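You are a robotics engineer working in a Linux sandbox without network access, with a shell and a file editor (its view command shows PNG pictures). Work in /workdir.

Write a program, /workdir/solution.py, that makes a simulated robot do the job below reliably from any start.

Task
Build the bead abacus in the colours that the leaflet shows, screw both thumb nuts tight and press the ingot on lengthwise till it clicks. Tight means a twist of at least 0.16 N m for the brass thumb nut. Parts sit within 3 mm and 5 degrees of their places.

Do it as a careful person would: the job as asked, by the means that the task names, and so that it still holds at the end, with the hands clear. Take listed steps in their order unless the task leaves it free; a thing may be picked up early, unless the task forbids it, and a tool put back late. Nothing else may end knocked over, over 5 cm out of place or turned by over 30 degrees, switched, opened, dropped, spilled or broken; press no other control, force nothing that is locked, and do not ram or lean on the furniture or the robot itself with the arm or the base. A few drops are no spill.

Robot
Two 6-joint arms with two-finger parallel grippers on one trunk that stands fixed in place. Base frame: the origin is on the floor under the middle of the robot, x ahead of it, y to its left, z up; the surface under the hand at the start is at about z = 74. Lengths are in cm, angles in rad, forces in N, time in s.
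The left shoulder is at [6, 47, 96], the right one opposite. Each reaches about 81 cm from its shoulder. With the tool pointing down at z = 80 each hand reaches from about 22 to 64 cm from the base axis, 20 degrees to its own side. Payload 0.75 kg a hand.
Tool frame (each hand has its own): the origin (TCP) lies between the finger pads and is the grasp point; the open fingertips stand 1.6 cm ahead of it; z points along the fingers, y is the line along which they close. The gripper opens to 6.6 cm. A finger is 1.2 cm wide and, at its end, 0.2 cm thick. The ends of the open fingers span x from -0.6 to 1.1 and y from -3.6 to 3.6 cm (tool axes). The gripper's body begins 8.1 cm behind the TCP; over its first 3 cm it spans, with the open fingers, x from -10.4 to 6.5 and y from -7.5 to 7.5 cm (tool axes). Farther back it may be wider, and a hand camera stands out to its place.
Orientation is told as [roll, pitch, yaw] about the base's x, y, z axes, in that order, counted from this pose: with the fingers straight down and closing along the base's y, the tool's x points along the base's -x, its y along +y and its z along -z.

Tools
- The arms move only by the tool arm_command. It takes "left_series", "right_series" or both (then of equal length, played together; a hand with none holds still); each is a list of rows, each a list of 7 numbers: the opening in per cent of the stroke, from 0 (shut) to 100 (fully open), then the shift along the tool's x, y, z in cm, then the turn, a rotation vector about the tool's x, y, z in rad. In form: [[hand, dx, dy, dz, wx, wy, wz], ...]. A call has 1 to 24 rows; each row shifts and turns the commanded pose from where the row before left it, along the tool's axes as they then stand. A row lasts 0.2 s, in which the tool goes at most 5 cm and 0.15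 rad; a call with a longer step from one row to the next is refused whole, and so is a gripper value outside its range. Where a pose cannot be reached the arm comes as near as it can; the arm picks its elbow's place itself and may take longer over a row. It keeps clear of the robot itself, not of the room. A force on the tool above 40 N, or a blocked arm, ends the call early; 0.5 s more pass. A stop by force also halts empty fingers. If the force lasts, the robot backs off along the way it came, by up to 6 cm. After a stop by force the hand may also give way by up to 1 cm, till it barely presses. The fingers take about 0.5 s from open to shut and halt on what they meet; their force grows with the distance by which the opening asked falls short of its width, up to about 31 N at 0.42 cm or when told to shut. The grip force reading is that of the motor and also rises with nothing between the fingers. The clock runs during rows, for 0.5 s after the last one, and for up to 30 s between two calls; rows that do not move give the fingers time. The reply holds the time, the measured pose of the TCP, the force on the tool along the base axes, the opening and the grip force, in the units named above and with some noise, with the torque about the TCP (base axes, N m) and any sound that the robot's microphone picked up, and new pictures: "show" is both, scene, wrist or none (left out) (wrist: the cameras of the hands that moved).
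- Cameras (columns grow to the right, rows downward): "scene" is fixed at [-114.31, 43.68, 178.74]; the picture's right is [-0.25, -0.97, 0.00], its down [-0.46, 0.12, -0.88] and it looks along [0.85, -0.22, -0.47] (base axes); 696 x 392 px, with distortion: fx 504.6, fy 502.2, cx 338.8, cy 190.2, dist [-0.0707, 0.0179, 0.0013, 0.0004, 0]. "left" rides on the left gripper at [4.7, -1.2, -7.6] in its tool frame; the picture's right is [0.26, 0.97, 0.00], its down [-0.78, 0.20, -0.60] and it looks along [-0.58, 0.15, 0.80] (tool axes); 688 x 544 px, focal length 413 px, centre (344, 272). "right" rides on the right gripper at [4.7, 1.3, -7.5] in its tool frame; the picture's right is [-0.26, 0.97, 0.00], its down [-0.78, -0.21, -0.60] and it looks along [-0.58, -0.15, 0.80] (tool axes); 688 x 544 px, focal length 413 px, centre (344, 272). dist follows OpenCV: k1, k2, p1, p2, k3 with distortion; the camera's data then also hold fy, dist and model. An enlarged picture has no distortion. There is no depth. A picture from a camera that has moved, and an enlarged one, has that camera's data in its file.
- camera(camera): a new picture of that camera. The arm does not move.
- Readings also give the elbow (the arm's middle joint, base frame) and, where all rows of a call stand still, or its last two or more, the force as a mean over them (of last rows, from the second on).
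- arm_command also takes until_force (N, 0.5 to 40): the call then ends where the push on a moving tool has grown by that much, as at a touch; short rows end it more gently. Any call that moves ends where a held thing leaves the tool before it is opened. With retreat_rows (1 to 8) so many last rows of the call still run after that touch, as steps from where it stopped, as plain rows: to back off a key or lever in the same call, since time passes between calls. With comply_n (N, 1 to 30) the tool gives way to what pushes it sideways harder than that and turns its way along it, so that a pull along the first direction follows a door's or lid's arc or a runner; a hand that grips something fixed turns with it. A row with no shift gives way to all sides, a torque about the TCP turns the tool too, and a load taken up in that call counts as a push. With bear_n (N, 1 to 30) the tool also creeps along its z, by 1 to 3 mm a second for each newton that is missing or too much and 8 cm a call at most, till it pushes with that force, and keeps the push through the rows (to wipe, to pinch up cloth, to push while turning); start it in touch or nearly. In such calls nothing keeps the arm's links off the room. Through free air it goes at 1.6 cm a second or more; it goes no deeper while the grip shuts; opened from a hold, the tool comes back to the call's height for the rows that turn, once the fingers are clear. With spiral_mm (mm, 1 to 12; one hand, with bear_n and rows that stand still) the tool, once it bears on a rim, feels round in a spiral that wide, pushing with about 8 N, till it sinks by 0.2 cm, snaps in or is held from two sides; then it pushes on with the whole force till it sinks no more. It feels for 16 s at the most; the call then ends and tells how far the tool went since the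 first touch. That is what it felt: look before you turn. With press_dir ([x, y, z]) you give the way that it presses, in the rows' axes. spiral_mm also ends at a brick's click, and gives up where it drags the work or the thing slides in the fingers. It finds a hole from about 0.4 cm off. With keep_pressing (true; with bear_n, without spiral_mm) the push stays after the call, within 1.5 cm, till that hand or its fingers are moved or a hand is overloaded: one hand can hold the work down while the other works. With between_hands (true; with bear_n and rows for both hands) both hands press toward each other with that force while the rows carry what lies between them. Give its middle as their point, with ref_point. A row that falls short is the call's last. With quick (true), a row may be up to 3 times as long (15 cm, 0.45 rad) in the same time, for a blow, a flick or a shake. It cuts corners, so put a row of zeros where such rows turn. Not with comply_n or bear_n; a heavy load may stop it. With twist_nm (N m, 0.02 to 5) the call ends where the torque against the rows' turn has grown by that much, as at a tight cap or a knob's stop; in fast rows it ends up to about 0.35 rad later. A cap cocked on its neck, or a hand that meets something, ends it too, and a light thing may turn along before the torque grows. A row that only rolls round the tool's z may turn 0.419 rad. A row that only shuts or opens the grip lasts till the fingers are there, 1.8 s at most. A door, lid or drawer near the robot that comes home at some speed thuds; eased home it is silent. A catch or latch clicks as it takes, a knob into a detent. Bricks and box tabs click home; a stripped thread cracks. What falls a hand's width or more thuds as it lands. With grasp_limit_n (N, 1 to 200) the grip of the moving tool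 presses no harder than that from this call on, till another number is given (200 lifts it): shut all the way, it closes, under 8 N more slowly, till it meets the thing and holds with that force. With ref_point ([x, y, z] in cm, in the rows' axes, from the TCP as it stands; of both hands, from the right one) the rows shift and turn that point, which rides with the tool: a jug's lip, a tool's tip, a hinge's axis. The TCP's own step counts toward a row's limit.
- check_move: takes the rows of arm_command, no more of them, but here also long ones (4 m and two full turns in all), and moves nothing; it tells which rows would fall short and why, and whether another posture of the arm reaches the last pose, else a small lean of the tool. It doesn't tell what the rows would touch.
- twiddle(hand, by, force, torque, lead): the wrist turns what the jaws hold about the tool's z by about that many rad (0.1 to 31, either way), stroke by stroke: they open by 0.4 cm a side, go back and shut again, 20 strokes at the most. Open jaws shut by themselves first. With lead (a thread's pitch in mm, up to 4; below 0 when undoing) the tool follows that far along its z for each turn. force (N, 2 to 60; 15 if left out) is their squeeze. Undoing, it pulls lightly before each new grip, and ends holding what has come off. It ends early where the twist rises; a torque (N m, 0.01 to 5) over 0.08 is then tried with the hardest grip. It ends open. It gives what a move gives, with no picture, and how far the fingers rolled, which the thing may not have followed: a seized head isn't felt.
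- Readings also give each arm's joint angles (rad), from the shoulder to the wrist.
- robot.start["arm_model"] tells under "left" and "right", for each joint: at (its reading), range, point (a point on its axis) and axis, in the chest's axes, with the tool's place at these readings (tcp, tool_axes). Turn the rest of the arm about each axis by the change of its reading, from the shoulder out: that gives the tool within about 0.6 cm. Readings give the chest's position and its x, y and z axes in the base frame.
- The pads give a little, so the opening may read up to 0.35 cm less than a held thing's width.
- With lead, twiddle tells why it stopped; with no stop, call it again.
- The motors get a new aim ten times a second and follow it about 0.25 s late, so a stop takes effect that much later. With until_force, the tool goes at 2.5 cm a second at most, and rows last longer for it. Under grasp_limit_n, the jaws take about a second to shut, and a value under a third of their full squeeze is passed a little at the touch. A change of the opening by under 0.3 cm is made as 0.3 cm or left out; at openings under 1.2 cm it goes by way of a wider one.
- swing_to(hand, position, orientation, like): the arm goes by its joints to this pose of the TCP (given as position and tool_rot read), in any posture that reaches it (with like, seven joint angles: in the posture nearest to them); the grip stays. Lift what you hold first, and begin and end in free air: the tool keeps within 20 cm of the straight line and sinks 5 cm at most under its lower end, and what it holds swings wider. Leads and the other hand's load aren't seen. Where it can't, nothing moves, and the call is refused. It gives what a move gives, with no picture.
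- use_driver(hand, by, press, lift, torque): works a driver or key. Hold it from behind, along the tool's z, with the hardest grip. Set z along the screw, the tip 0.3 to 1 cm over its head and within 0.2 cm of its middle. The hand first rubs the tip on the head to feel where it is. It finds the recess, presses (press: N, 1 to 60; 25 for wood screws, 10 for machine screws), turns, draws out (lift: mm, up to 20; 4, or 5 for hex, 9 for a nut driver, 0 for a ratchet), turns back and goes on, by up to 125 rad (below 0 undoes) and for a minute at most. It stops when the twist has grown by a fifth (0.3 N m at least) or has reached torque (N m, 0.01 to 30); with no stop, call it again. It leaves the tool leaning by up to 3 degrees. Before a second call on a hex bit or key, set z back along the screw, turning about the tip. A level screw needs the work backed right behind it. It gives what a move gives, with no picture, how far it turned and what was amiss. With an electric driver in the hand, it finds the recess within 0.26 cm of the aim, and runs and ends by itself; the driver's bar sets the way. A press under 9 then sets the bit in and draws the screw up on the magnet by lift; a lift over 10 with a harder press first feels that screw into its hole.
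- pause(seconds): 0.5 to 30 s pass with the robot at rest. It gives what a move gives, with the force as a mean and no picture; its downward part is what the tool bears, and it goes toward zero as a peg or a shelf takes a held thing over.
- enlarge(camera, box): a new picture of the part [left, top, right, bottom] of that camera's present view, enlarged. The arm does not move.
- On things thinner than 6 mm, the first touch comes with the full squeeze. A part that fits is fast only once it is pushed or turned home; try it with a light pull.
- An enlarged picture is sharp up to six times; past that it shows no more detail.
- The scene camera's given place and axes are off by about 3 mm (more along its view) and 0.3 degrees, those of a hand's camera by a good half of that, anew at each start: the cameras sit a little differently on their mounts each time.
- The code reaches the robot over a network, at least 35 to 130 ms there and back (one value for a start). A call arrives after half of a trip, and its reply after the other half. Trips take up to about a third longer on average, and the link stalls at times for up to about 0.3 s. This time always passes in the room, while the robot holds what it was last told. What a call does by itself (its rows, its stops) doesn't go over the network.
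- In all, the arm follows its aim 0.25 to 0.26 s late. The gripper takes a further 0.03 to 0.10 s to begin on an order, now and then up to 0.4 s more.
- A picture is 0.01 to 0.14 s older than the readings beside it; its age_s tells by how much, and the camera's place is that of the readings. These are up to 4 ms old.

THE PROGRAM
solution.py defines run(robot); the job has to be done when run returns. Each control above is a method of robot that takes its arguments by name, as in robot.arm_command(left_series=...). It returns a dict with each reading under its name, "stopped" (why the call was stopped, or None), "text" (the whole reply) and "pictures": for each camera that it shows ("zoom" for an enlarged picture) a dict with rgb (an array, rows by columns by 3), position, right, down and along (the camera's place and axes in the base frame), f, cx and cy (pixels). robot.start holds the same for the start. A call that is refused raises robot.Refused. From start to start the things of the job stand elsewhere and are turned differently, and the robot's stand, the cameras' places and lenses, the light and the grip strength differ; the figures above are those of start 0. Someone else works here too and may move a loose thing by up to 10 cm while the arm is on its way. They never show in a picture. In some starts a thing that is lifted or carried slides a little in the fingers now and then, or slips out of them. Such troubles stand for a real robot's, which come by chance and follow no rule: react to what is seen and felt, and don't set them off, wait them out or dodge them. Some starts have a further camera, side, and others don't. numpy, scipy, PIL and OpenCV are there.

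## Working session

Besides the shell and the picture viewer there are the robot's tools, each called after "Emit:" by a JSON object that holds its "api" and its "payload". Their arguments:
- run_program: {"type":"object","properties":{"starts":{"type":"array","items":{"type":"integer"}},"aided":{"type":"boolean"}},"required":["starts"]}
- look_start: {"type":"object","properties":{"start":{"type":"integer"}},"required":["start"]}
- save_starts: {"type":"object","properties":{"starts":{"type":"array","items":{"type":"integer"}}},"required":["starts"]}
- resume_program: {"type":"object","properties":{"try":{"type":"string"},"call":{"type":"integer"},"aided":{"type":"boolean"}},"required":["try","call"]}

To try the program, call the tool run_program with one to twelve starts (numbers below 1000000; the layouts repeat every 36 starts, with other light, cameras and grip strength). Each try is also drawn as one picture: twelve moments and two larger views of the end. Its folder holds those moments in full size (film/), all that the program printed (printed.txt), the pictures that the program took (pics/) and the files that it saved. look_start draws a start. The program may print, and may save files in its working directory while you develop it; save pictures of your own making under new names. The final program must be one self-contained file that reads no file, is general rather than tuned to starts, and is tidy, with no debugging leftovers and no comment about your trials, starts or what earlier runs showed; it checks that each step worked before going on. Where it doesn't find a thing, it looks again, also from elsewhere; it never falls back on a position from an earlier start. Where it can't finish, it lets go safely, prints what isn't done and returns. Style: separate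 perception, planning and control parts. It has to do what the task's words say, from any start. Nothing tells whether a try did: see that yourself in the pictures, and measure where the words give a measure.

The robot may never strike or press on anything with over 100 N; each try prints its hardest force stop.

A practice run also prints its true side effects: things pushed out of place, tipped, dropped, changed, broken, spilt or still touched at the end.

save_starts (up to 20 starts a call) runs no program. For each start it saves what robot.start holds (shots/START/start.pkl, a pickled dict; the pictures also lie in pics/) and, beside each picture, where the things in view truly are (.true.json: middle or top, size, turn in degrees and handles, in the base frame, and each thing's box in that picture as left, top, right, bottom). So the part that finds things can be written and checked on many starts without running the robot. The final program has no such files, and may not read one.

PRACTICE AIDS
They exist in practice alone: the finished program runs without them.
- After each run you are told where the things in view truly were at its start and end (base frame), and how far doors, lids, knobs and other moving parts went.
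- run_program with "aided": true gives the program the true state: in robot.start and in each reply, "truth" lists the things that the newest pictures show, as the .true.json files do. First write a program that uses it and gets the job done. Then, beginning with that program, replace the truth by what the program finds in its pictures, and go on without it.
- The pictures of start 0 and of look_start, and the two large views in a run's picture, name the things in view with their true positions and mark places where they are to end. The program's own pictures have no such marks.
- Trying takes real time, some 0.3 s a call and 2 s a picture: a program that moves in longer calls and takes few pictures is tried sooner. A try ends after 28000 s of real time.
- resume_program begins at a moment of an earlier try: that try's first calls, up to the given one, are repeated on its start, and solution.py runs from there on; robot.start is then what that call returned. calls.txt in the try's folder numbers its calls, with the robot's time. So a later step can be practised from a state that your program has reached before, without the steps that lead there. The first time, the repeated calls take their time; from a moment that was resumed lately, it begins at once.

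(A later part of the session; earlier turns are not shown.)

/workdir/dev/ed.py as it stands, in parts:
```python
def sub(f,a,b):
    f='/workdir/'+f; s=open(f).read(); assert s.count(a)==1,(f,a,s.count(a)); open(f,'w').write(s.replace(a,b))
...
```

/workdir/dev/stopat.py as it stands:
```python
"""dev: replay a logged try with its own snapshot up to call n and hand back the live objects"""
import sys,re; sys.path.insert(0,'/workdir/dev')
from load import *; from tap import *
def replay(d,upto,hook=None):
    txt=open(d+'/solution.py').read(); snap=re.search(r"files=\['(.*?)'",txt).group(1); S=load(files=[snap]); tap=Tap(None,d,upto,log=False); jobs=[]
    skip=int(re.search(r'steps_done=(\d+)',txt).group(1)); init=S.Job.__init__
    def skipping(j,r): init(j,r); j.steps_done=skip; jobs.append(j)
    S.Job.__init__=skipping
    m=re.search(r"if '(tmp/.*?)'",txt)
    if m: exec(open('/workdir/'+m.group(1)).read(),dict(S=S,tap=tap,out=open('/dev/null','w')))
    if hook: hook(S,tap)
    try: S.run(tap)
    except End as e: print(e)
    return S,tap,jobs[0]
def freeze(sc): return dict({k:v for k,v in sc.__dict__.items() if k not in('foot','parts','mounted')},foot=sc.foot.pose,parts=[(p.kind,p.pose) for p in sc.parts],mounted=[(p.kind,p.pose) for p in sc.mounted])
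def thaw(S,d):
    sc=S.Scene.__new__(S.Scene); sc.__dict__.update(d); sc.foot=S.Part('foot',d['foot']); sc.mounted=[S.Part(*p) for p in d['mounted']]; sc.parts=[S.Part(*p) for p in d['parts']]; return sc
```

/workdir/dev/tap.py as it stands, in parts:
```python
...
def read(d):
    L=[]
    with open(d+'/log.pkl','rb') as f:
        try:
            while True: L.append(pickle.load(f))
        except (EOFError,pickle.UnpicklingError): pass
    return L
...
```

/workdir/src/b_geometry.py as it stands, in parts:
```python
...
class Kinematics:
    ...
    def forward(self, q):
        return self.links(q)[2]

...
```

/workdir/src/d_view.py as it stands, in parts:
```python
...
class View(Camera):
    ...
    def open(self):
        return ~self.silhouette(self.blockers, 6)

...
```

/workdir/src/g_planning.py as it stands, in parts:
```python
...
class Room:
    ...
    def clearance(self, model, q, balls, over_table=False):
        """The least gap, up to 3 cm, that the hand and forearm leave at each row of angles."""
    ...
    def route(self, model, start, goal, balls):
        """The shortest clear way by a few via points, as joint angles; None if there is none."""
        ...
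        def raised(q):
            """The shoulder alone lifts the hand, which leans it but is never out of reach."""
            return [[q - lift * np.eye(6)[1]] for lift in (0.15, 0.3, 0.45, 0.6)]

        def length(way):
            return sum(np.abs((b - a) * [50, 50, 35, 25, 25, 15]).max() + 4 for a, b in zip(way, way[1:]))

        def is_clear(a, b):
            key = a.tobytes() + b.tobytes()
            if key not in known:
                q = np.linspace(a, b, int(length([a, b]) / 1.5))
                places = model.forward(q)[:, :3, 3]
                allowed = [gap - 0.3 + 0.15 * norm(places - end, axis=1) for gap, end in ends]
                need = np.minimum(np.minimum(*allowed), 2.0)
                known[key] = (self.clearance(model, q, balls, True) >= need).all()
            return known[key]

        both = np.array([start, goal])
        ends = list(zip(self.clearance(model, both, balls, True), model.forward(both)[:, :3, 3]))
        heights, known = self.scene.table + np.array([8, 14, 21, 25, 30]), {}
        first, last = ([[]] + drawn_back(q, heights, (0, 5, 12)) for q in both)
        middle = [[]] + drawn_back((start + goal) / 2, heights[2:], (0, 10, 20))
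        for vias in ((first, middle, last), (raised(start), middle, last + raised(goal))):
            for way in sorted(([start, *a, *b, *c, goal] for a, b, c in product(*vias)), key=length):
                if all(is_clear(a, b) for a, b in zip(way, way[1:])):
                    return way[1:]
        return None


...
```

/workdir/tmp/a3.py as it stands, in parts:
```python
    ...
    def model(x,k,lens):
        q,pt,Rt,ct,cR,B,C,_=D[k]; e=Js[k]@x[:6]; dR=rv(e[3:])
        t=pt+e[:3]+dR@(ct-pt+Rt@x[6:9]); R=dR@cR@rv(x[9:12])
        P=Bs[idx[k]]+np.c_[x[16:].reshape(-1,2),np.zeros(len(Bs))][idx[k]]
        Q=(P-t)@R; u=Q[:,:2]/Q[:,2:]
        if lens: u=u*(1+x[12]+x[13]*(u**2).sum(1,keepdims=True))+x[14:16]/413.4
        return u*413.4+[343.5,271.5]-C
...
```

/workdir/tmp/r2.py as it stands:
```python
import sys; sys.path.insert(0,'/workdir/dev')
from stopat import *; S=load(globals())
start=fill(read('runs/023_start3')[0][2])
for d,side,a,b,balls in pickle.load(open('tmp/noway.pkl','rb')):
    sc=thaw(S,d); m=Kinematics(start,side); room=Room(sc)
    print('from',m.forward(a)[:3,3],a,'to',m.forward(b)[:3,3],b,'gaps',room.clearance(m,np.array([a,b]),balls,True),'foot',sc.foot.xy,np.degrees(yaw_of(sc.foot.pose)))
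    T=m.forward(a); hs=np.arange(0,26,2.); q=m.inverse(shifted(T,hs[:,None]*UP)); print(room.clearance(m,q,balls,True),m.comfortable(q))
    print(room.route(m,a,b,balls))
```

```bash
cd /workdir && cat src/i_hand.py
```

```text
# ---------------------------------------------------------------- control: handling the parts

TIGHT = 0.16            # N m, the least twist on a nut
PITCH = 0.1             # of the studs' thread
FREE_TURN = 35.0        # how far a nut surely turns before it meets the rail
SNAP_FORCE = 28.0       # N, the hardest push on the ingot


class Hand:
    """What one arm does with the parts. Every action checks its outcome or raises a Setback."""

    def __init__(self, arm, scene, rings=()):
        self.arm, self.scene = arm, scene
        self.rings = rings          # the room that the other arm takes, if it isn't parked
        self.held = None            # the part in the fingers, with its pose in the tool frame

    def travel(self, tool):
        arm, scene = self.arm, self.scene
        balls = hand_balls(arm.sign, max(arm.opening, arm.width))
        if self.held:
            balls = np.vstack([balls, part_balls(self.held.kind, self.held.pose)])
        heavy = self.held is not None and self.held.kind == "foot"
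        room = Room(scene, without=scene.foot if heavy else None, rings=self.rings)
        way = room.route(arm.model, arm.q, arm.joints_for(tool), balls)
        if way is None:
            raise Setback(f"the {arm.side} arm has no clear way")
        arm.follow(way, speed=0.35 if heavy else 0.8 if self.held else 1.0)

    def park(self):
        self.arm.opening = FULL_OPENING
        self.travel(station(self.arm, *PARKED))

    def rise(self, height, speed=0.3):
        self.arm.move(shifted(self.arm.pose, UP * height), speed)

    def settle(self, tool, point, heights):
        """Brings a point of the tool near its place, within the given heights above it."""
        for _ in range(4):
            self.arm.move(tool, speed=0.25)
            miss = apply(self.arm.pose, point) - apply(tool, point)
            if norm(miss[:2]) < 0.45 and heights[0] < miss[2] < heights[1]:
                return
            if miss[2] > 0.8:
                break
        if norm(miss) > 0.7:
            raise Setback(f"the {self.arm.side} hand doesn't get to where it should")

    def close_on(self, kind):
        self.arm.grip(0.0)
        if abs(self.arm.width - grip_width(kind)) > 0.35:
            raise Setback(f"the fingers didn't close on the {kind}")

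    def let_go(self, room=0.8):
        self.arm.relax()
        self.arm.grip(min(self.arm.width + room, FULL_OPENING))
        self.held = None

    # picking up and setting down

    def perform(self, task):
        """Carries out a task; if it fails with the part in hand, puts that back first."""
        unladen, origin = self.arm.bias, None
        try:
            origin = self.pick(task.part, task.tool)
            self.rise(LIFT, speed=0.2)
            if task.slot:
                self.fit(task.slot)
            else:
                self.set_down(task.drop, unladen)
                task.part.pose = task.goal
                self.scene.parts += [task.part] * (task.part is not self.scene.foot)
        except Lost:
            raise
        except Setback:
            if origin is None:
                self.scene.misses.append(task.tool)
            elif self.held and self.arm.width > 0.3:
                self.rise(2.0)
                self.set_down(origin, unladen)
            raise

    def refasten(self, task):
        """Grips a part that already stands on its pin, and fastens it."""
        self.pick(task.part, task.tool)
        self.finish(task.slot, self.scene.foot.pose, fresh=False)

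    def pick(self, part, tool):
        """Grips a part that a close look has confirmed; returns the tool's pose."""
        arm, scene = self.arm, self.scene
        held = inv(tool) @ part.pose
        arm.opening, arm.sounds = opening_for(part.kind), ""
        self.travel(backed_off(tool, LOOK_BACK))
        view = arm.view()
        found = locate_foot(view, scene, part.pose) if part is scene.foot else locate_part(view, scene, part)
        if found is None:
            raise Setback(f"the {part.kind} part isn't where it was")
        tool = upright(*found[:3, 3], yaw_of(found)) @ inv(held)
        arm.move(backed_off(tool, 2.2))
        self.settle(tool, (0, 0, 1), heights=(-0.4, 0.2))
        arm.aim(tool, (0, 0, 1), tolerance=(0.15, 0.03))
        self.close_on(part.kind)
        if part.kind in BARS:               # one that lies askew swings into line with the fingers
            grip = pose(apply(arm.pose, (0, 0, 1)))
            found = grip @ upright(0, 0, 0, wrap(yaw_of(tool) - yaw_of(found), np.pi)) @ inv(grip) @ found
        held = inv(arm.pose) @ found
        held[1, 3] = 0.0
        self.held = Part(part.kind, held)
        if part is not scene.foot:
            self.measure_hold(arm.view())
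        scene.parts = [other for other in scene.parts if other is not part]
        return arm.pose

    def set_down(self, tool, unladen):
        """The last bit goes by the command that suits an empty hand, so the table takes the load."""
        arm = self.arm
        self.travel(shifted(tool, LIFT * UP))
        arm.move(shifted(tool, 1.3 * UP), speed=0.2)
        if self.held.kind == "foot":
            arm.bias = unladen
        arm.move(tool, speed=0.1, free=False)
        if arm.width < 0.3:
            raise Setback(f"the {self.held.kind} part was lost on the way")
        self.let_go(room=1.5)
        arm.move(backed_off(arm.pose, LOOK_BACK), speed=0.3)

    # putting parts on the pins

    def measure_hold(self, view):
        held = locate_held(view, self.arm.pose, self.held)
        if held is None:
            raise Setback(f"the {self.held.kind} part doesn't show between the fingers")
        self.held.pose = held

    def measure_foot(self, view, expected, reach):
        """The foot's pose in this view, past the held part."""
        held = (SHAPES[self.held.kind], self.arm.pose @ self.held.pose)
        foot = locate_foot(view, self.scene, expected, [held], reach)
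        if foot is not None:
            self.scene.place_foot(foot)
        return foot

    def height_in(self, foot):
        """How high the held part's underside is in the foot."""
        return (inv(foot) @ self.arm.pose @ self.held.pose)[2, 3]

    def fit(self, slot):
        arm, scene, tried = self.arm, self.scene, []
        for _ in range(4):
            (tool,), (cost,) = fittings(arm, slot, self.held.pose[None], Room(scene))
            sighting = plan_sighting(arm, scene, slot, tool, self.held.pose, tried)
            if cost == np.inf or sighting is None:
                break
            tried.append(sighting)
            self.travel(sighting)
            view = arm.view()
            self.measure_hold(view)
            foot = self.measure_foot(view, scene.foot.pose, reach=2)
            if foot is None and len(tried) > 1:
                raise Setback("the foot isn't where it was")
            if foot is not None and (foot := self.thread(slot, foot)) is not None:
                return self.finish(slot, foot)
            scene.misses.append(tool)
        raise Setback(f"the {slot.kind} part doesn't go on its pin")

    def thread(self, slot, foot):
        """Lowers the held part over its pin's tip. Returns the foot's pose, or None after a miss."""
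        arm, tip = self.arm, tip_of(slot)

        def goal(height):
            return over_pin(slot, foot, height, arm.pose, self.held.pose)

        arm.move(goal(max(tip + 1.5, 18.3)))
        self.settle(goal(tip + 0.65), self.held.pose[:3, 3], heights=(-0.35, 0.5))
        view = arm.view()
        self.measure_hold(view)
        closer = self.measure_foot(view, foot, reach=0) if slot.kind in ROUND else None
        foot = foot if closer is None else closer
        point = self.held.pose[:3, 3]
        arm.aim(goal(tip), point, tolerance=(0.08, 0.1 if slot.kind in ROUND else 0.012), sinking=True)
        depth, enough = {"nut": (0.6, None), "ingot": (0.8, 0.35)}.get(slot.kind, (1.0, 0.45))
        short = arm.sink(self.height_in(foot) - tip + depth, point)
        if slot.kind == "nut":
            threaded = self.start_nut(foot, touching=short > 0.2)
        else:
            self.measure_hold(arm.view())
            threaded = self.height_in(foot) < tip - enough
        if not threaded:
            self.rise(2.0)
        return foot if threaded else None

    def finish(self, slot, foot, fresh=True):
        """Takes a threaded part home, fastens it if it is one to be fastened, and withdraws."""
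        arm = self.arm
        if slot.kind == "nut":
            nut, self.held = upright(*(arm.pose @ self.held.pose)[:3, 3]), None
            with Hand(arm.partner, self.scene, swept_rings(arm.model, arm.q)).steadying():
                self.screw(nut, free_turn=FREE_TURN * fresh)
        elif slot.kind == "ingot":
            self.snap(foot)
        elif slot.kind in BARS:
            self.slide_down(slot, foot)
        else:
            arm.sink(max(self.height_in(foot) - release_height(slot), 0.0))
        self.let_go()
        self.scene.mounted.append(slot)
        self.withdraw()

    def withdraw(self):
        """Straight up, till the fingertips are above the abacus."""
        height = self.scene.table + RAIL_TOP + 5.5 - self.arm.pose[2, 3]
        for _ in range(steps := int(np.ceil(height / 5))):
            self.rise(height / steps)

    def slide_down(self, slot, foot):
        seat, point = release_height(slot), self.held.pose[:3, 3]
        for _ in range(12):
            if self.height_in(foot) < seat + 0.25:
                return
            goal = over_pin(slot, foot, max(self.height_in(foot) - 1.2, seat), self.arm.pose, self.held.pose)
            self.arm.move(goal, speed=0.1, free=False)
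            self.arm.aim(goal, point, tolerance=(0.15, 0.015))
        self.rise(tip_of(slot) - self.height_in(foot))
        raise Setback(f"the {slot.kind} sticks on the way down")

    def snap(self, foot):
        """Sets the threaded ingot lengthwise, and presses harder and harder till it clicks."""
        arm = self.arm
        skew, self.held = wrap(yaw_of(inv(foot) @ arm.pose @ self.held.pose), np.pi), None
        if abs(skew) > 0.02:
            arm.roll(skew, per_row=0.1)
        for _ in range(3):
            over = arm.pose[:2, 3]
            for _ in range(12):
                arm.press(3.5, over)
                if "snap" in arm.sounds or "click" in arm.sounds:
                    return
                if arm.push > SNAP_FORCE:
                    break
            self.let_go()                   # the fingers may have slid down on to the rail
            self.rise(0.5)
            self.close_on("ingot")
        raise Setback("the ingot doesn't click")

    # screwing

    def start_nut(self, foot, touching):
        """Gives the nut a first turn, and tries with a light pull whether its thread has caught."""
        arm = self.arm
        nut, self.held = self.held, None
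        if not touching:
            arm.sink(0.5)
        arm.roll(0.7, per_row=0.15)
        seat = arm.pose[2, 3]
        arm.sink(-0.7)
        before, height = arm.view(), arm.pose[2, 3]
        for pull in (1.0, 1.2, 1.4, 1.6, 1.8):
            if arm.pose[2, 3] < height + 0.7:
                arm.sink(-pull)
        caught = not stayed_put(before, arm.view(), self.scene.shape_of(self.scene.foot), foot,
                                (SHAPES["nut"], arm.pose @ nut.pose))
        for _ in range(2):
            if caught and arm.pose[2, 3] > seat + 0.15:
                arm.sink(arm.pose[2, 3] - seat + 0.3)
        self.held = nut
        return caught

    def take_nut(self, nut):
        """Winds the open hand back and grips the nut on its stud, right on the wrist's axis.

        Two looks from opposite sides cancel the camera's errors. Returns the nut's pose.
        """
        arm, offsets = self.arm, []
        for roll in (STROKE[0] + np.pi, STROKE[0]):
            arm.roll(roll - arm.rolled, per_row=0.38)
            seen = locate_nut(arm.view(), nut)
            if seen is not None:
                offsets.append(seen[:2, 3] - apply(arm.pose, (0, 0, 1))[:2])
        if not offsets:
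            raise Setback("the nut doesn't show on its stud")
        nut = upright(*(apply(arm.pose, (0, 0, 1))[:2] + np.mean(offsets, 0)), nut[2, 3])
        tool = nut @ pose(UP * 2.05, tool_axes(yaw_of(arm.pose) + np.pi))
        if lean_of(arm.pose) > 0.03 or abs(arm.pose[2, 3] - tool[2, 3]) > 0.2:
            self.settle(tool, (0, 0, 1), heights=(-0.2, 0.2))
        arm.aim(tool, (0, 0, 1), tolerance=(0.08, 0.2))
        self.close_on("nut")
        return nut

    @contextmanager
    def steadying(self):
        """Holds the rail's free end, so that the abacus can't turn along with the other hand."""
        arm = self.arm
        tool, cost = steadying(arm, Room(self.scene, rings=self.rings))
        if cost == np.inf:
            raise Setback("the other hand can't get at the abacus")
        arm.opening = opening_for("rail") + 0.8
        self.travel(backed_off(tool, LOOK_BACK))
        if (foot := locate_foot(arm.view(), self.scene, self.scene.foot.pose)) is not None:
            grip = inv(self.scene.foot.pose) @ tool
            self.scene.place_foot(foot)
            tool = self.scene.foot.pose @ grip
        try:
            arm.move(backed_off(tool, 2.2))
            self.settle(tool, (0, 0, 1), heights=(-0.3, 0.25))
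            arm.aim(tool, (0, 0, 1), tolerance=(0.2, 0.04))
            self.close_on("rail")
            arm.relax()
            yield
        finally:
            arm.grip(opening_for("rail") + 0.8)
            arm.move(backed_off(tool, LOOK_BACK), speed=0.3)
            self.park()

    def screw(self, nut, free_turn):
        """Turns the gripped nut down, stroke by stroke, till it is tight.

        It is known to turn freely for `free_turn`; from there on the twist is watched.
        """
        arm, margin = self.arm, 0.05
        for _ in range(14):
            start, tight = arm.rolled, False
            with suppress(Lost):
                if free_turn > 0:
                    arm.roll(min(free_turn, STROKE[1] - start), per_row=0.25)
                else:
                    tight = self.tighten(TIGHT + margin)
            turned = arm.rolled - start
            arm.relax()
            arm.grip(opening_for("nut"))
            if tight:
                return
            if free_turn <= 0 and arm.rolled < STROKE[1] - 0.4:
                margin *= 0.75              # the fingers slipped short of that twist
            free_turn -= turned + 0.05
            nut = self.take_nut(shifted(nut, -UP * PITCH * turned / (2 * np.pi)))
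        raise Setback("the nut doesn't come tight")

    def tighten(self, torque):
        """Turns on till the twist reaches `torque` twice running, the stroke ends or the fingers slip."""
        arm, width, stops = self.arm, self.arm.width, 0
        while stops < 2 and arm.rolled < STROKE[1] - 0.3 and arm.width > min(width, 2.2) - 0.1:
            stops = stops + 1 if arm.twist_up(0.6, torque) else 0
        return stops == 2
```

```bash
cd /workdir && cat src/j_job.py src/f_seen_close.py
```

```text
# ---------------------------------------------------------------- the job

TABLE = 74.0
KIT_SIZE = 20           # loose parts: fifteen beads, beam, rail, two nuts and the ingot
PATIENCE = 4            # attempts in a row that may get no further
STEP_NAMES = ["the first row of beads", "the second row of beads", "the third row of beads",
              "the fourth row of beads", "the beam", "the upper row of beads", "the top rail",
              "the thumb nuts", "the ingot"]


class Job:
    def __init__(self, robot):
        self.arms = [Arm(robot, side) for side in ("left", "right")]
        self.arms[0].partner, self.arms[1].partner = self.arms[::-1]
        self.busy = None            # the one arm that isn't parked
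        self.scene = None
        self.steps = None
        self.steps_done = 0
        self.rounds = 0
        self.calibrated = False

    def hand(self, arm):
        """This arm's hand, with the other one out of its way."""
        if self.busy is not arm:
            self.park()
        self.busy = arm
        return Hand(arm, self.scene)

    def park(self):
        if arm := self.busy:
            Hand(arm, self.scene).park()
            self.busy = None

    def look(self, marks, facings, distances, bodies, tried):
        """A view of the marks from a place that hasn't been tried."""
        arms = sorted(self.arms, key=lambda arm: arm is not self.busy)
        plan = plan_look(arms, self.scene, marks, facings, distances, bodies, tried)
        if plan is None:
            raise Setback("there is no place to look from")
        arm, tool = plan
        hand = self.hand(arm)
        arm.opening = FULL_OPENING
        hand.travel(tool)
        view = arm.view()
        tried.append(view.eye)
        return view

    # taking stock

    def take_round(self):
        """Pictures of the whole table, as (arm, picture, joint readings)."""
        shots = []
        for arm in self.arms:
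            arm.opening = FULL_OPENING
            arm.swing(station(arm, *PARKED))
        for arm in self.arms:
            for tool in round_of_views(arm, self.rounds):
                arm.move(tool, speed=1.0)
                shots.append((arm, *arm.snapshot()))
            arm.move(station(arm, *PARKED), speed=1.0)
        self.rounds += 1
        return shots

    def calibrate(self, shots):
        for arm in self.arms:
            arm.mount = camera_mount([picture for a, picture, _ in shots if a is arm], arm.told_mount)
        offsets = calibrate([(arm.model, arm.mount, q, arm.view_of(picture, q))
                             for arm, picture, q in shots], TABLE)
        for arm in self.arms if offsets else ():
            arm.offsets = offsets[arm.model]
        self.calibrated = offsets is not None

    def survey(self):
        """Finds all things afresh; looks again from elsewhere while any is missing."""
        self.park()
        shots, known = [], self.scene
        for _ in range(2):
            shots += self.take_round()
            if not self.calibrated:
                self.calibrate(shots)
            views = [arm.view_of(picture, q) for arm, picture, q in shots]
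            leaflet, foot = find_leaflet(views, TABLE), find_foot(views, TABLE)
            if not self.calibrated or leaflet is None or foot is None:
                continue
            self.scene = Scene(views, TABLE, leaflet, foot, known)
            if len(self.scene.parts) + len(self.scene.mounted) >= KIT_SIZE:
                break
        if self.scene is known:
            raise Setback("the kit and its leaflet aren't to be seen")

    def read_steps(self):
        """Reads the leaflet, till all rows are clear and agree with the beads on the table."""
        scene, sights, tried = self.scene, [], []
        unread, beads = BEAD_STEPS, Counter(part.kind for part in scene.parts if part.kind in COLOURS)
        for _ in range(6):
            marks = on_sheet(scene.leaflet, np.vstack([unread + [side, 0] for side in (-5, 0, 4)]))
            view = self.look(marks, [(scene.leaflet @ SHEET)[:3, 2]], (32, 40),
                             [(scene.shape_of(scene.foot), scene.foot.pose)], tried)
            if (leaflet := locate_leaflet(view, scene.leaflet)) is not None:
                sights.append((view, leaflet))
            rows = read_leaflet(sights)
            if all(rows) and not beads - Counter(sum(rows, ())):
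                self.steps = steps_for(rows)
                return
            unread = BEAD_STEPS if all(rows) else BEAD_STEPS[[row is None for row in rows]]
        raise Setback("the leaflet can't be read")

    def inspect(self, slots):
        """The poses in the foot of the parts that show on these slots' pins, from one side or another."""
        scene, seen, tried = self.scene, {}, []
        for _ in range(3):
            unsure = [slot for slot in slots if slot not in seen or not is_seated(slot, seen[slot])]
            if not unsure:
                break
            foot = scene.foot.pose
            marks = np.vstack([apply(foot @ slot.pose, rectangle(*SIZE[slot.kind]) * [0.6, 0.6, 1])
                               for slot in unsure])
            facings = [foot[:3, :3] @ [0, side * 0.7, 0.7] for side in (-1, 1)]
            view = self.look(marks, facings, (20, 27), [(scene.shape_of(scene.foot, slots), foot)], tried)
            foot = locate_foot(view, scene, foot)
            if foot is not None:
                scene.place_foot(foot)
                found = {slot: locate_mounted(view, scene, foot, slot) for slot in unsure}
                seen.update({slot: T for slot, T in found.items() if T is not None})
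        return seen

    # building

    def planner(self):
        return Planner(self.arms, self.scene, sum(self.steps, []))

    def take_up(self, step):
        """Finds out whether parts that are missing from the table have got onto their pins."""
        scene = self.scene
        missing = Counter(slot.kind for slot in self.planner().slots) - Counter(p.kind for p in scene.parts)
        slots = [slot for slot in step if slot not in scene.mounted and slot.kind in missing]
        for slot, seen in self.inspect(slots).items():
            if slot.kind in FASTENED and (task := self.planner().plan_regrip(slot, seen)):
                self.hand(task.arm).refasten(task)
                self.inspect([slot])
            elif slot.kind not in FASTENED and is_seated(slot, seen):
                scene.mounted.append(slot)

    def build_step(self, step):
        for _ in range(25):
            if all(slot in self.scene.mounted for slot in step):
                break
            task = self.planner().next_task(step, self.busy)
            if task is None:
                raise Setback("a part is missing or out of reach")
            self.hand(task.arm).perform(task)
            if task.part is self.scene.foot:
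                self.survey()
            elif task.slot and task.slot.kind == "nut":
                self.inspect([task.slot])
        seen = self.inspect(step)
        amiss = [slot for slot in step if slot not in seen or not is_seated(slot, seen[slot])]
        if amiss:
            self.scene.mounted[:] = [slot for slot in self.scene.mounted if slot not in amiss]
            raise Setback("not all parts show in their places")

    def stand_clear(self):
        """Lets go of whatever is in the hand, and parks the arm."""
        if self.busy:
            hand = Hand(self.busy, self.scene)
            hand.let_go(room=0.8 * (self.busy.opening == 0))
            hand.rise(LIFT)
        self.park()

    @property
    def progress(self):
        return self.steps_done + (len(self.scene.mounted) if self.scene else 0)

    def attempt(self):
        """Takes stock and builds on from where the work stands."""
        self.stand_clear()
        self.survey()
        if self.steps is None:
            self.read_steps()
        for step in self.steps[self.steps_done:]:
            self.take_up(step)
            self.build_step(step)
            self.steps_done += 1
        self.park()


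def run(robot):
    job, furthest, patience = Job(robot), 0, PATIENCE
    while patience:
        try:
            job.attempt()
            print("The abacus is built, both nuts are tight and the ingot has clicked.")
            return
        except Setback as setback:
            print("Setback:", setback)
        patience = PATIENCE if job.progress > furthest else patience - 1
        furthest = max(furthest, job.progress)
    with suppress(Setback):
        job.stand_clear()
    print("Not done:", ", ".join(STEP_NAMES[job.steps_done:]))
# ---------------------------------------------------------------- perception: close up

NEARLY_UPRIGHT = np.array([0.4, 0.4, 0.15, 0.005, 0.005, 0.03])     # likely error of the foot's pose


def search_pose(view, shape, expected, freedom, shifts, spread=8, **options):
    """Fits a shape from one start after another, till one fit is convincing."""
    best = Fit(expected)
    for shift in sorted(shifts, key=norm):
        fit = fit_pose(view, shape, shifted(expected, shift), freedom, spread=spread, **options)
        best = max(best, fit, key=lambda fit: fit.support * (fit.count >= 25))
        if best.support > 0.75:
            break
    return best


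def looks_like(view, kind, T):
    """Whether a body whose outline fits has the right colour, rather than a rival's of its shape."""
    rivals = COLOURS if kind in COLOURS else (kind,)
    return material([view], (SHAPES[kind], T), (*rivals, "table")) == kind


def locate_part(view, scene, part):
    """A loose part's exact pose; None if it no longer lies where it did."""
    around = [(scene.shape_of(other), other.pose) for other in [scene.foot, *scene.parts]
              if other is not part and other.gap(part.xy) < 12]
    turn = {"ingot": 0.2, "beam": 0.05, "rail": 0.05}.get(part.kind, 0.0)
    fit = search_pose(view, SHAPES[part.kind], part.pose, np.array([0.5, 0.5, 0.06, 0, 0, turn]),
                      grid([-0.6, 0, 0.6], [-0.6, 0, 0.6], [0]), blockers=around)
    return fit.pose if fit.support > 0.5 and looks_like(view, part.kind, fit.pose) else None


def locate_foot(view, scene, expected, held=(), reach=2):
    """The foot's pose, as this view has it; None if it isn't within some mm times `reach`."""
    steps = 0.7 * np.arange(-reach, reach + 1)
    shifts = grid(steps, steps, [-0.45, 0, 0.45] if reach else [0])
    fit = search_pose(view, scene.shape_of(scene.foot), expected, NEARLY_UPRIGHT,
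                      shifts[norm(shifts, axis=1) <= 0.81 * reach], blockers=held)
    return fit.pose if fit.support > 0.55 and fit.count > 50 else None


def locate_held(view, tool, part):
    """The pose in the tool frame of a part between the fingers; None if it isn't there."""
    skew = 0.15 if part.kind == "ingot" else 0.02
    shifts = grid([-0.6, 0, 0.6], [0], [-0.5, 0, 0.5]) @ tool[:3, :3].T
    fit = search_pose(view, SHAPES[part.kind], tool @ part.pose,
                      np.array([0.3, 0.1, 0.2, 0.015, 0.05, skew]), shifts, axes=tool[:3, :3])
    return inv(tool) @ fit.pose if fit.support > 0.5 else None


def locate_nut(view, expected):
    """The pose of a nut on its stud, between the open fingers; None if it isn't there."""
    fit = search_pose(view, SHAPES["nut"], expected, np.array([0.4, 0.4, 0.15, 0, 0, 0]),
                      grid([-0.35, 0, 0.35], [-0.35, 0, 0.35], [0]))
    return fit.pose if fit.support > 0.5 else None


def stayed_put(before, after, shape, T, held):
    """Whether most edges of a body are in the second view just where they were in the first."""
    T = fit_pose(before, shape, T, NEARLY_UPRIGHT, blockers=[held], spread=8).pose
    points, normals = visible_edges(before, shape, T, [held])
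    first, contrast = find_edges(before, before.project(points), normals, 1.5)
    second, _ = find_edges(after, after.project(points), normals, 5)
    clear = (np.abs(first) < 1.5) & (contrast > 0.05) & ~after.hidden(points, after.blockers)
    return np.sum(np.abs(second - first)[clear] < 1.5) > 0.6 * clear.sum()


def locate_mounted(view, scene, foot, slot):
    """The pose in the foot of a slot's part, if one of the right kind is on that pin.

    Nuts and the ingot are also looked for above their seats, where they stand till fastened.
    """
    heights = (0, 0.3, 0.6) if slot.kind in FASTENED else (0,)
    turn = 0.3 * (slot.kind == "ingot")
    fit = search_pose(view, SHAPES[slot.kind], foot @ slot.pose, np.array([0.1, 0.1, 0.15, 0, 0, turn]),
                      np.outer(heights, UP), spread=5,
                      blockers=[(scene.shape_of(scene.foot, but=[slot]), foot)])
    return inv(foot) @ fit.pose if fit.support > 0.5 and looks_like(view, slot.kind, fit.pose) else None


def is_seated(slot, seen):
    """Whether a part with this pose in the foot is within 3 mm and 5 degrees of its place."""
    off = inv(slot.pose) @ seen
    return norm(off[:3, 3]) < 0.3 and abs(yaw_of(off)) < rad(5)
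```

```bash
cd /workdir && time python3 tmp/r2.py
```

```text
from [38.55 -0.1  79.56] [ 0.97  0.99  0.86 -0.    1.3   1.49] to [27.91 -1.61 96.76] [ 1.13  0.53  1.11 -0.02  1.5  -1.76] gaps [1.54 3.  ] foot [28.66  1.63] 75.52313515378965
[1.54 1.54 1.78 2.82 3.   3.   3.   3.   3.    nan  nan  nan  nan] [ True  True  True  True  True  True  True False False False False False False]
None
from [38.38 -0.02 79.21] [0.97 1.   0.85 0.01 1.31 0.7 ] to [27.93 -1.84 96.69] [ 1.12  0.53  1.11 -0.    1.5  -1.75] gaps [1.03 3.  ] foot [28.57  1.51] 74.43191500289937
[1.03 1.03 1.2  2.26 3.   3.   3.   3.   3.    nan  nan  nan  nan] [ True  True  True  True  True  True  True False False False False False False]
None/workdir/src/e_finding.py:85: RuntimeWarning: invalid value encountered in cast
  index = np.rint((np.asarray(xy) - cls.XY[0, 0]) / cls.CELL).astype(int)

real	0m0.544s
user	0m0.708s
sys	0m0.036s
```

```bash
cd /workdir && cat dev/ed.py && python3 - <<'E'
import sys; sys.path.insert(0,'dev')
from ed import *
f='src/g_planning.py'
sub(f,'''        def is_clear(a, b):
            key = a.tobytes() + b.tobytes()
            if key not in known:
                q = np.linspace(a, b, int(length([a, b]) / 1.5))
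                places = model.forward(q)[:, :3, 3]
                allowed = [gap - 0.3 + 0.15 * norm(places - end, axis=1) for gap, end in ends]
                need = np.minimum(np.minimum(*allowed), 2.0)
                known[key] = (self.clearance(model, q, balls, True) >= need).all()
            return known[key]
''','''        def is_clear(a, b, spare):
            """Near its ends a way may be as narrow as these are; elsewhere it has room to spare."""
            key = a.tobytes() + b.tobytes()
            if key not in known:
                q = np.linspace(a, b, int(length([a, b]) / 1.5))
                known[key] = model.forward(q)[:, :3, 3], self.clearance(model, q, balls, True)
            places, gaps = known[key]
            allowed = [gap - 0.3 + spare * norm(places - end, axis=1) / 13 for gap, end in ends]
            return (gaps >= np.minimum(np.minimum(*allowed), spare)).all()
''')
sub(f,'''        for vias in ((first, middle, last), (raised(start), middle, last + raised(goal))):
            for way in sorted(([start, *a, *b, *c, goal] for a, b, c in product(*vias)), key=length):
                if all(is_clear(a, b) for a, b in zip(way, way[1:])):
                    return way[1:]
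''','''        choices = (first, middle, last), (first + raised(start), middle, last + raised(goal))
        for spare, vias in product((2.0, 1.2, 0.6), choices):
            for way in sorted(([start, *a, *b, *c, goal] for a, b, c in product(*vias)), key=length):
                if all(is_clear(a, b, spare) for a, b in zip(way, way[1:])):
                    return way[1:]
''')
E
cat >> tmp/r2.py <<'E'
    w=room.route(m,a,b,balls)
    if w is not None:
        print(np.round(m.forward(np.array(w))[:,:3,3],1))
        for p,q in zip([a]+w,w): print(np.round(room.clearance(m,np.linspace(p,q,15),balls,True),1))
E
time python3 tmp/r2.py 2>&1 | grep -v Warn
```

```text
def sub(f,a,b):
    f='/workdir/'+f; s=open(f).read(); assert s.count(a)==1,(f,a,s.count(a)); open(f,'w').write(s.replace(a,b))
def cut(f,a,b,new):
    """replaces from the text a up to (not including) the text b; b=None: to the end"""
    f='/workdir/'+f; s=open(f).read(); assert s.count(a)==1,(f,a,s.count(a)); i=s.index(a); j=s.index(b,i) if b else len(s); open(f,'w').write(s[:i]+new+s[j:])
  index = np.rint((np.asarray(xy) - cls.XY[0, 0]) / cls.CELL).astype(int)
from [38.55 -0.1  79.56] [ 0.97  0.99  0.86 -0.    1.3   1.49] to [27.91 -1.61 96.76] [ 1.13  0.53  1.11 -0.02  1.5  -1.76] gaps [1.54 3.  ] foot [28.66  1.63] 75.52313515378965
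[1.54 1.54 1.78 2.82 3.   3.   3.   3.   3.    nan  nan  nan  nan] [ True  True  True  True  True  True  True False False False False False False]
[array([ 0.97,  0.9 ,  0.73, -0.  ,  1.51,  1.49]), array([ 1.13,  0.53,  1.11, -0.02,  1.5 , -1.76])]
[[38.6 -0.1 88. ]
 [27.9 -1.6 96.8]]
[1.5 1.6 1.6 1.6 1.6 1.6 1.7 1.9 2.2 2.5 2.9 3.  3.  3.  3. ]
[3.  3.  3.  3.  3.  2.8 2.3 1.9 1.7 1.8 2.3 2.6 3.  3.  3. ]
from [38.38 -0.02 79.21] [0.97 1.   0.85 0.01 1.31 0.7 ] to [27.93 -1.84 96.69] [ 1.12  0.53  1.11 -0.    1.5  -1.75] gaps [1.03 3.  ] foot [28.57  1.51] 74.43191500289937
[1.03 1.03 1.2  2.26 3.   3.   3.   3.   3.    nan  nan  nan  nan] [ True  True  True  True  True  True  True False False False False False False]
[array([0.97, 0.91, 0.72, 0.01, 1.52, 0.7 ]), array([ 1.12,  0.53,  1.11, -0.  ,  1.5 , -1.75])]
[[38.4 -0.  88. ]
 [27.9 -1.8 96.7]]
[1.  1.  1.1 1.1 1.1 1.1 1.2 1.4 1.7 2.1 2.5 2.9 3.  3.  3. ]
[3.  3.  3.  3.  3.  2.8 2.4 1.9 1.6 1.8 2.3 2.7 3.  3.  3. ]
real	0m0.892s
user	0m1.058s
sys	0m0.034s
```

```bash
cd /workdir && cat dev/build.py dev/stub.py dev/tracer.py && python3 dev/build.py && python3 -m pyflakes solution.py; python3 -c "import ast;ast.parse(open('solution.py').read())"; python3 dev/build.py dev && cat solution.py
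```

```text
"""python3 dev/build.py            -> final self-contained solution.py
python3 dev/build.py dev [replay_dir upto]  -> logging stub round a snapshot of the source"""
import sys,glob,time,os
src='\n\n'.join(open(f).read() for f in sorted(glob.glob('/workdir/src/*.py')))
compile(src,'solution.py','exec')
if len(sys.argv)==1: open('/workdir/solution.py','w').write(src); print('final',src.count('\n'),'lines'); sys.exit()
name='/workdir/snap/%s.py'%time.strftime('%d_%H%M%S'); open(name,'w').write(src)
skip=int(os.environ.get('SKIP',0))
args=', %r, %d'%('/workdir/'+sys.argv[2],int(sys.argv[3])) if len(sys.argv)>3 else ''
open('/workdir/solution.py','w').write(f'''import os
os.environ['OMP_NUM_THREADS']=os.environ['OPENBLAS_NUM_THREADS']='1'
import sys; sys.path.insert(0,'/workdir/dev')
from load import load
from tap import Tap
import tracer,traceback
def run(robot):
    S=load(files=[{name!r}]); tap=Tap(robot{args}); out=open('trace.txt','w'); tracer.install(S,tap,out)
    init=S.Job.__init__
    def skipping(j,r): init(j,r); j.steps_done={skip}
    S.Job.__init__=skipping
    if {os.environ.get('PATCH','')!r}: exec(open('/workdir/'+{os.environ.get('PATCH','')!r}).read(),dict(S=S,tap=tap,out=out))
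    try: S.run(tap)
    except BaseException: traceback.print_exc(file=out); out.flush(); print('CRASH')
''')
print(name)
import os
os.environ['OMP_NUM_THREADS']=os.environ['OPENBLAS_NUM_THREADS']='1'
import sys; sys.path.insert(0,'/workdir/dev')
from load import load
from tap import Tap
import tracer,traceback
def run(robot):
    S=load(); tap=Tap(robot); out=open('trace.txt','w'); tracer.install(S,tap,out)
    try: S.run(tap)
    except Exception: traceback.print_exc(file=out); out.flush(); print('CRASH')
"""dev only: logs what the program measures and decides"""
import numpy as np,time,traceback
def install(S,tap,out):
    def say(*a): print('%4d %6.1f'%(tap.n,state['t']()),*a,file=out,flush=True)
    def tm():
        return state['last']
    state={'t':tm,'last':0.,'fit':None,'nfit':0,'cum':0}
    def clock():
        r=tap.last
        if isinstance(r,dict) and 'time_s' in r:
            state['last']=r['time_s']
            if r is not state.get('r') and any(w in r['text'] for w in ('short','could not','near as','itself')): print('%4d %6.1f NOTE'%(tap.n,r['time_s']),r['text'][:200].replace('\n',' / '),file=out)
            state['r']=r
    def v(a,n=2): return '['+' '.join('%.*f'%(n,x) for x in np.ravel(a))+']'
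    def delta(T,E): return v(T[:3,3]-E[:3,3])+v(np.degrees(S.rotation_vector(T[:3,:3]@E[:3,:3].T)),1)
    def wrap(owner,name,after=None,before=None):
        f=getattr(owner,name)
        def g(*a,**k):
            clock(); c=before(*a,**k) if before else None
            try: r=f(*a,**k)
            except S.Setback as e:
                clock()
                if not getattr(e,'told',0): e.told=1; say('!!!! SETBACK in',name,':',e)
                raise
            clock()
            if after: after(r,c,*a,**k)
            return r
        setattr(owner,name,g)
    def fitted(r,c,view,shape,expected,*a,**k): state['fit']=r; state['nfit']+=1
    wrap(S,'fit_pose',fitted)
    def sp(r,c,*a,**k): state['fit']=r
    wrap(S,'search_pose',sp)
    def fs(): f=state['fit']; n=state['nfit']; state['nfit']=0; return 'sup %.2f n %d%s'%(f.support,f.count,' x%d'%n if n>1 else '')
    def zero(*a,**k): state['nfit']=0
    def truth(name,T,h):
        r=tap.last; l=[t for t in r.get('truth',[]) if name in t['name']] if isinstance(r,dict) else []
        if not l or T is None: return ''
        c=S.apply(T,[0,0,h/2]); t=min(l,key=lambda t:np.linalg.norm(c-t['centre']))
        return '' if np.linalg.norm(c-t['centre'])>3 else ' -true'+v(c-t['centre'])+(' tilt %d'%t['tilt'] if t['tilt']>1 else '')
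    nm=lambda k:'bead' if k in S.COLOURS else k
    wrap(S,'locate_part',lambda r,c,view,scene,part:say('  part',part.kind,fs(),'NONE' if r is None else delta(r,part.pose),truth(nm(part.kind),r,S.SIZE[part.kind][2])),zero)
    wrap(S,'locate_foot',lambda r,c,view,scene,*a,**k:say('  foot',fs(),'NONE' if r is None else delta(r,scene.foot.pose),truth('foot',r,17.4)),zero)
    wrap(S,'locate_held',lambda r,c,view,tool,part:say('  held',fs(),'NONE' if r is None else v(r[:3,3])+' d'+delta(r,part.pose)+truth(nm(part.kind),tool@r,S.SIZE[part.kind][2])),zero)
    wrap(S,'locate_mounted',lambda r,c,view,scene,foot,slot,**k:say('  mounted',slot.kind,fs(),'NONE' if r is None else delta(r,slot.pose)),zero)
    wrap(S,'locate_nut',lambda r,c,view,e:say('  nut',fs(),'NONE' if r is None else delta(r,e)+' intool'+v((np.linalg.inv(view.blockers[0][1])@r)[:3,3])),zero)
    wrap(S,'stayed_put',lambda r,c,b,a,*x:say('  CAUGHT' if not r else '  MISS loose','rise %.2f'%(a.eye[2]-b.eye[2])))
    wrap(S.Hand,'tighten',lambda r,c,h,t:say('  TIGHTEN %.3f'%t,r,'CUM %.2f'%state['cum']))
    def tw(r,c,arm,*a): state['cum']+=(arm.rolled-c) if r else 0; say('  twist',r,'cum %.2f w %.2f'%(state['cum'],arm.width))
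    wrap(S.Arm,'twist_up',tw,lambda arm,*a:arm.rolled); wrap(S.Hand,'start_nut',None,lambda *a,**k:state.update(cum=0))
    wrap(S,'read_leaflet',lambda r,c,*a:say('leaflet',[x and ''.join(y[0] for y in x) for x in r]))
    wrap(S.Arm,'aim',lambda r,c,arm,*a,**k:say('  aim off %.2f in %d lean %.1f'%(r,tap.n-c,np.degrees(S.lean_of(arm.pose)))),lambda *a,**k:tap.n)
    wrap(S.Arm,'sink',lambda r,c,arm,d,*a:say('  sink %.2f ->'%d,v(arm.pose[:3,3]-c),'F %.1f'%arm.push),lambda arm,*a:arm.pose[:3,3])
    wrap(S.Arm,'press',lambda r,c,arm,f,over:say('  press F %.1f'%arm.push,v(arm.pose[:2,3]-over),'z %.2f'%arm.pose[2,3],arm.sounds[-20:]))
    wrap(S.Arm,'roll',lambda r,c,arm,angle,**k:(state.update(cum=state['cum']+(angle if arm.opening==0 else 0)),say('  roll %.3f at %.3f tw %.2f F %.1f w %.2f'%(angle,arm.rolled,arm.reply[arm.side+'_moment'][2],arm.push,arm.width),v(arm.pose[:3,3]))))
    wrap(S.Arm,'grip',lambda r,c,arm,o:o==0 and say('  grip w %.2f'%arm.width))
    wrap(S.Hand,'settle',lambda r,c,h,tool,point,**k:say('  settle in %d'%(tap.n-c),v(S.apply(h.arm.pose,point)-S.apply(tool,point))),lambda *a,**k:tap.n)
    wrap(S.Hand,'travel',lambda r,c,h,tool:say('  travel',v(tool[:3,3],0),'err',v(h.arm.pose[:3,3]-tool[:3,3],1),'%.1fs'%(state['last']-c)),lambda *a:state['last'])
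    wrap(S.Hand,'perform',None,lambda h,t:say('TASK',h.arm.side,t.part.kind,v(t.part.xy,1),'tilt %.0f'%np.degrees(S.lean_of(t.tool)),'cost %.1f'%t.cost,'slot '+v(t.slot.pose[[0,2],3],1) if t.slot else 'to '+v(t.goal[:2,3],0)))
    wrap(S.Hand,'thread',lambda r,c,h,slot,foot:say('  thread','MISS' if r is None else 'depth %.2f'%(S.tip_of(slot)-h.height_in(r))))
    for n in ('refasten','pick','set_down','fit','finish','slide_down','snap','screw','take_nut'):
        if hasattr(S.Hand,n): wrap(S.Hand,n)
    wrap(S.Job,'survey',lambda r,c,j:say('SURVEY rounds',j.rounds,'foot',v(j.scene.foot.xy,1),'%.0f'%np.degrees(S.yaw_of(j.scene.foot.pose)),dict(S.Counter(p.kind for p in j.scene.parts)),'mounted',len(j.scene.mounted)))
    wrap(S.Job,'inspect',lambda r,c,j,slots:say('SEEN',len(r),'of',len(slots),'seated',sum(S.is_seated(*i) for i in r.items())))
    wrap(S.Job,'calibrate',lambda r,c,j,shots:say('CAL',j.calibrated,*[v(np.degrees(a.offsets),1)+v((np.linalg.inv(a.told_mount)@a.mount)[:3,3]) for a in j.arms]))
    wrap(S.Job,'attempt')
    return say
final 2147 lines
/workdir/snap/26_201021.py
import os
os.environ['OMP_NUM_THREADS']=os.environ['OPENBLAS_NUM_THREADS']='1'
import sys; sys.path.insert(0,'/workdir/dev')
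from load import load
from tap import Tap
import tracer,traceback
def run(robot):
    S=load(files=['/workdir/snap/26_201021.py']); tap=Tap(robot); out=open('trace.txt','w'); tracer.install(S,tap,out)
    init=S.Job.__init__
    def skipping(j,r): init(j,r); j.steps_done=0
    S.Job.__init__=skipping
    if '': exec(open('/workdir/'+'').read(),dict(S=S,tap=tap,out=out))
    try: S.run(tap)
    except BaseException: traceback.print_exc(file=out); out.flush(); print('CRASH')
python3.13: No module named pyflakes
```

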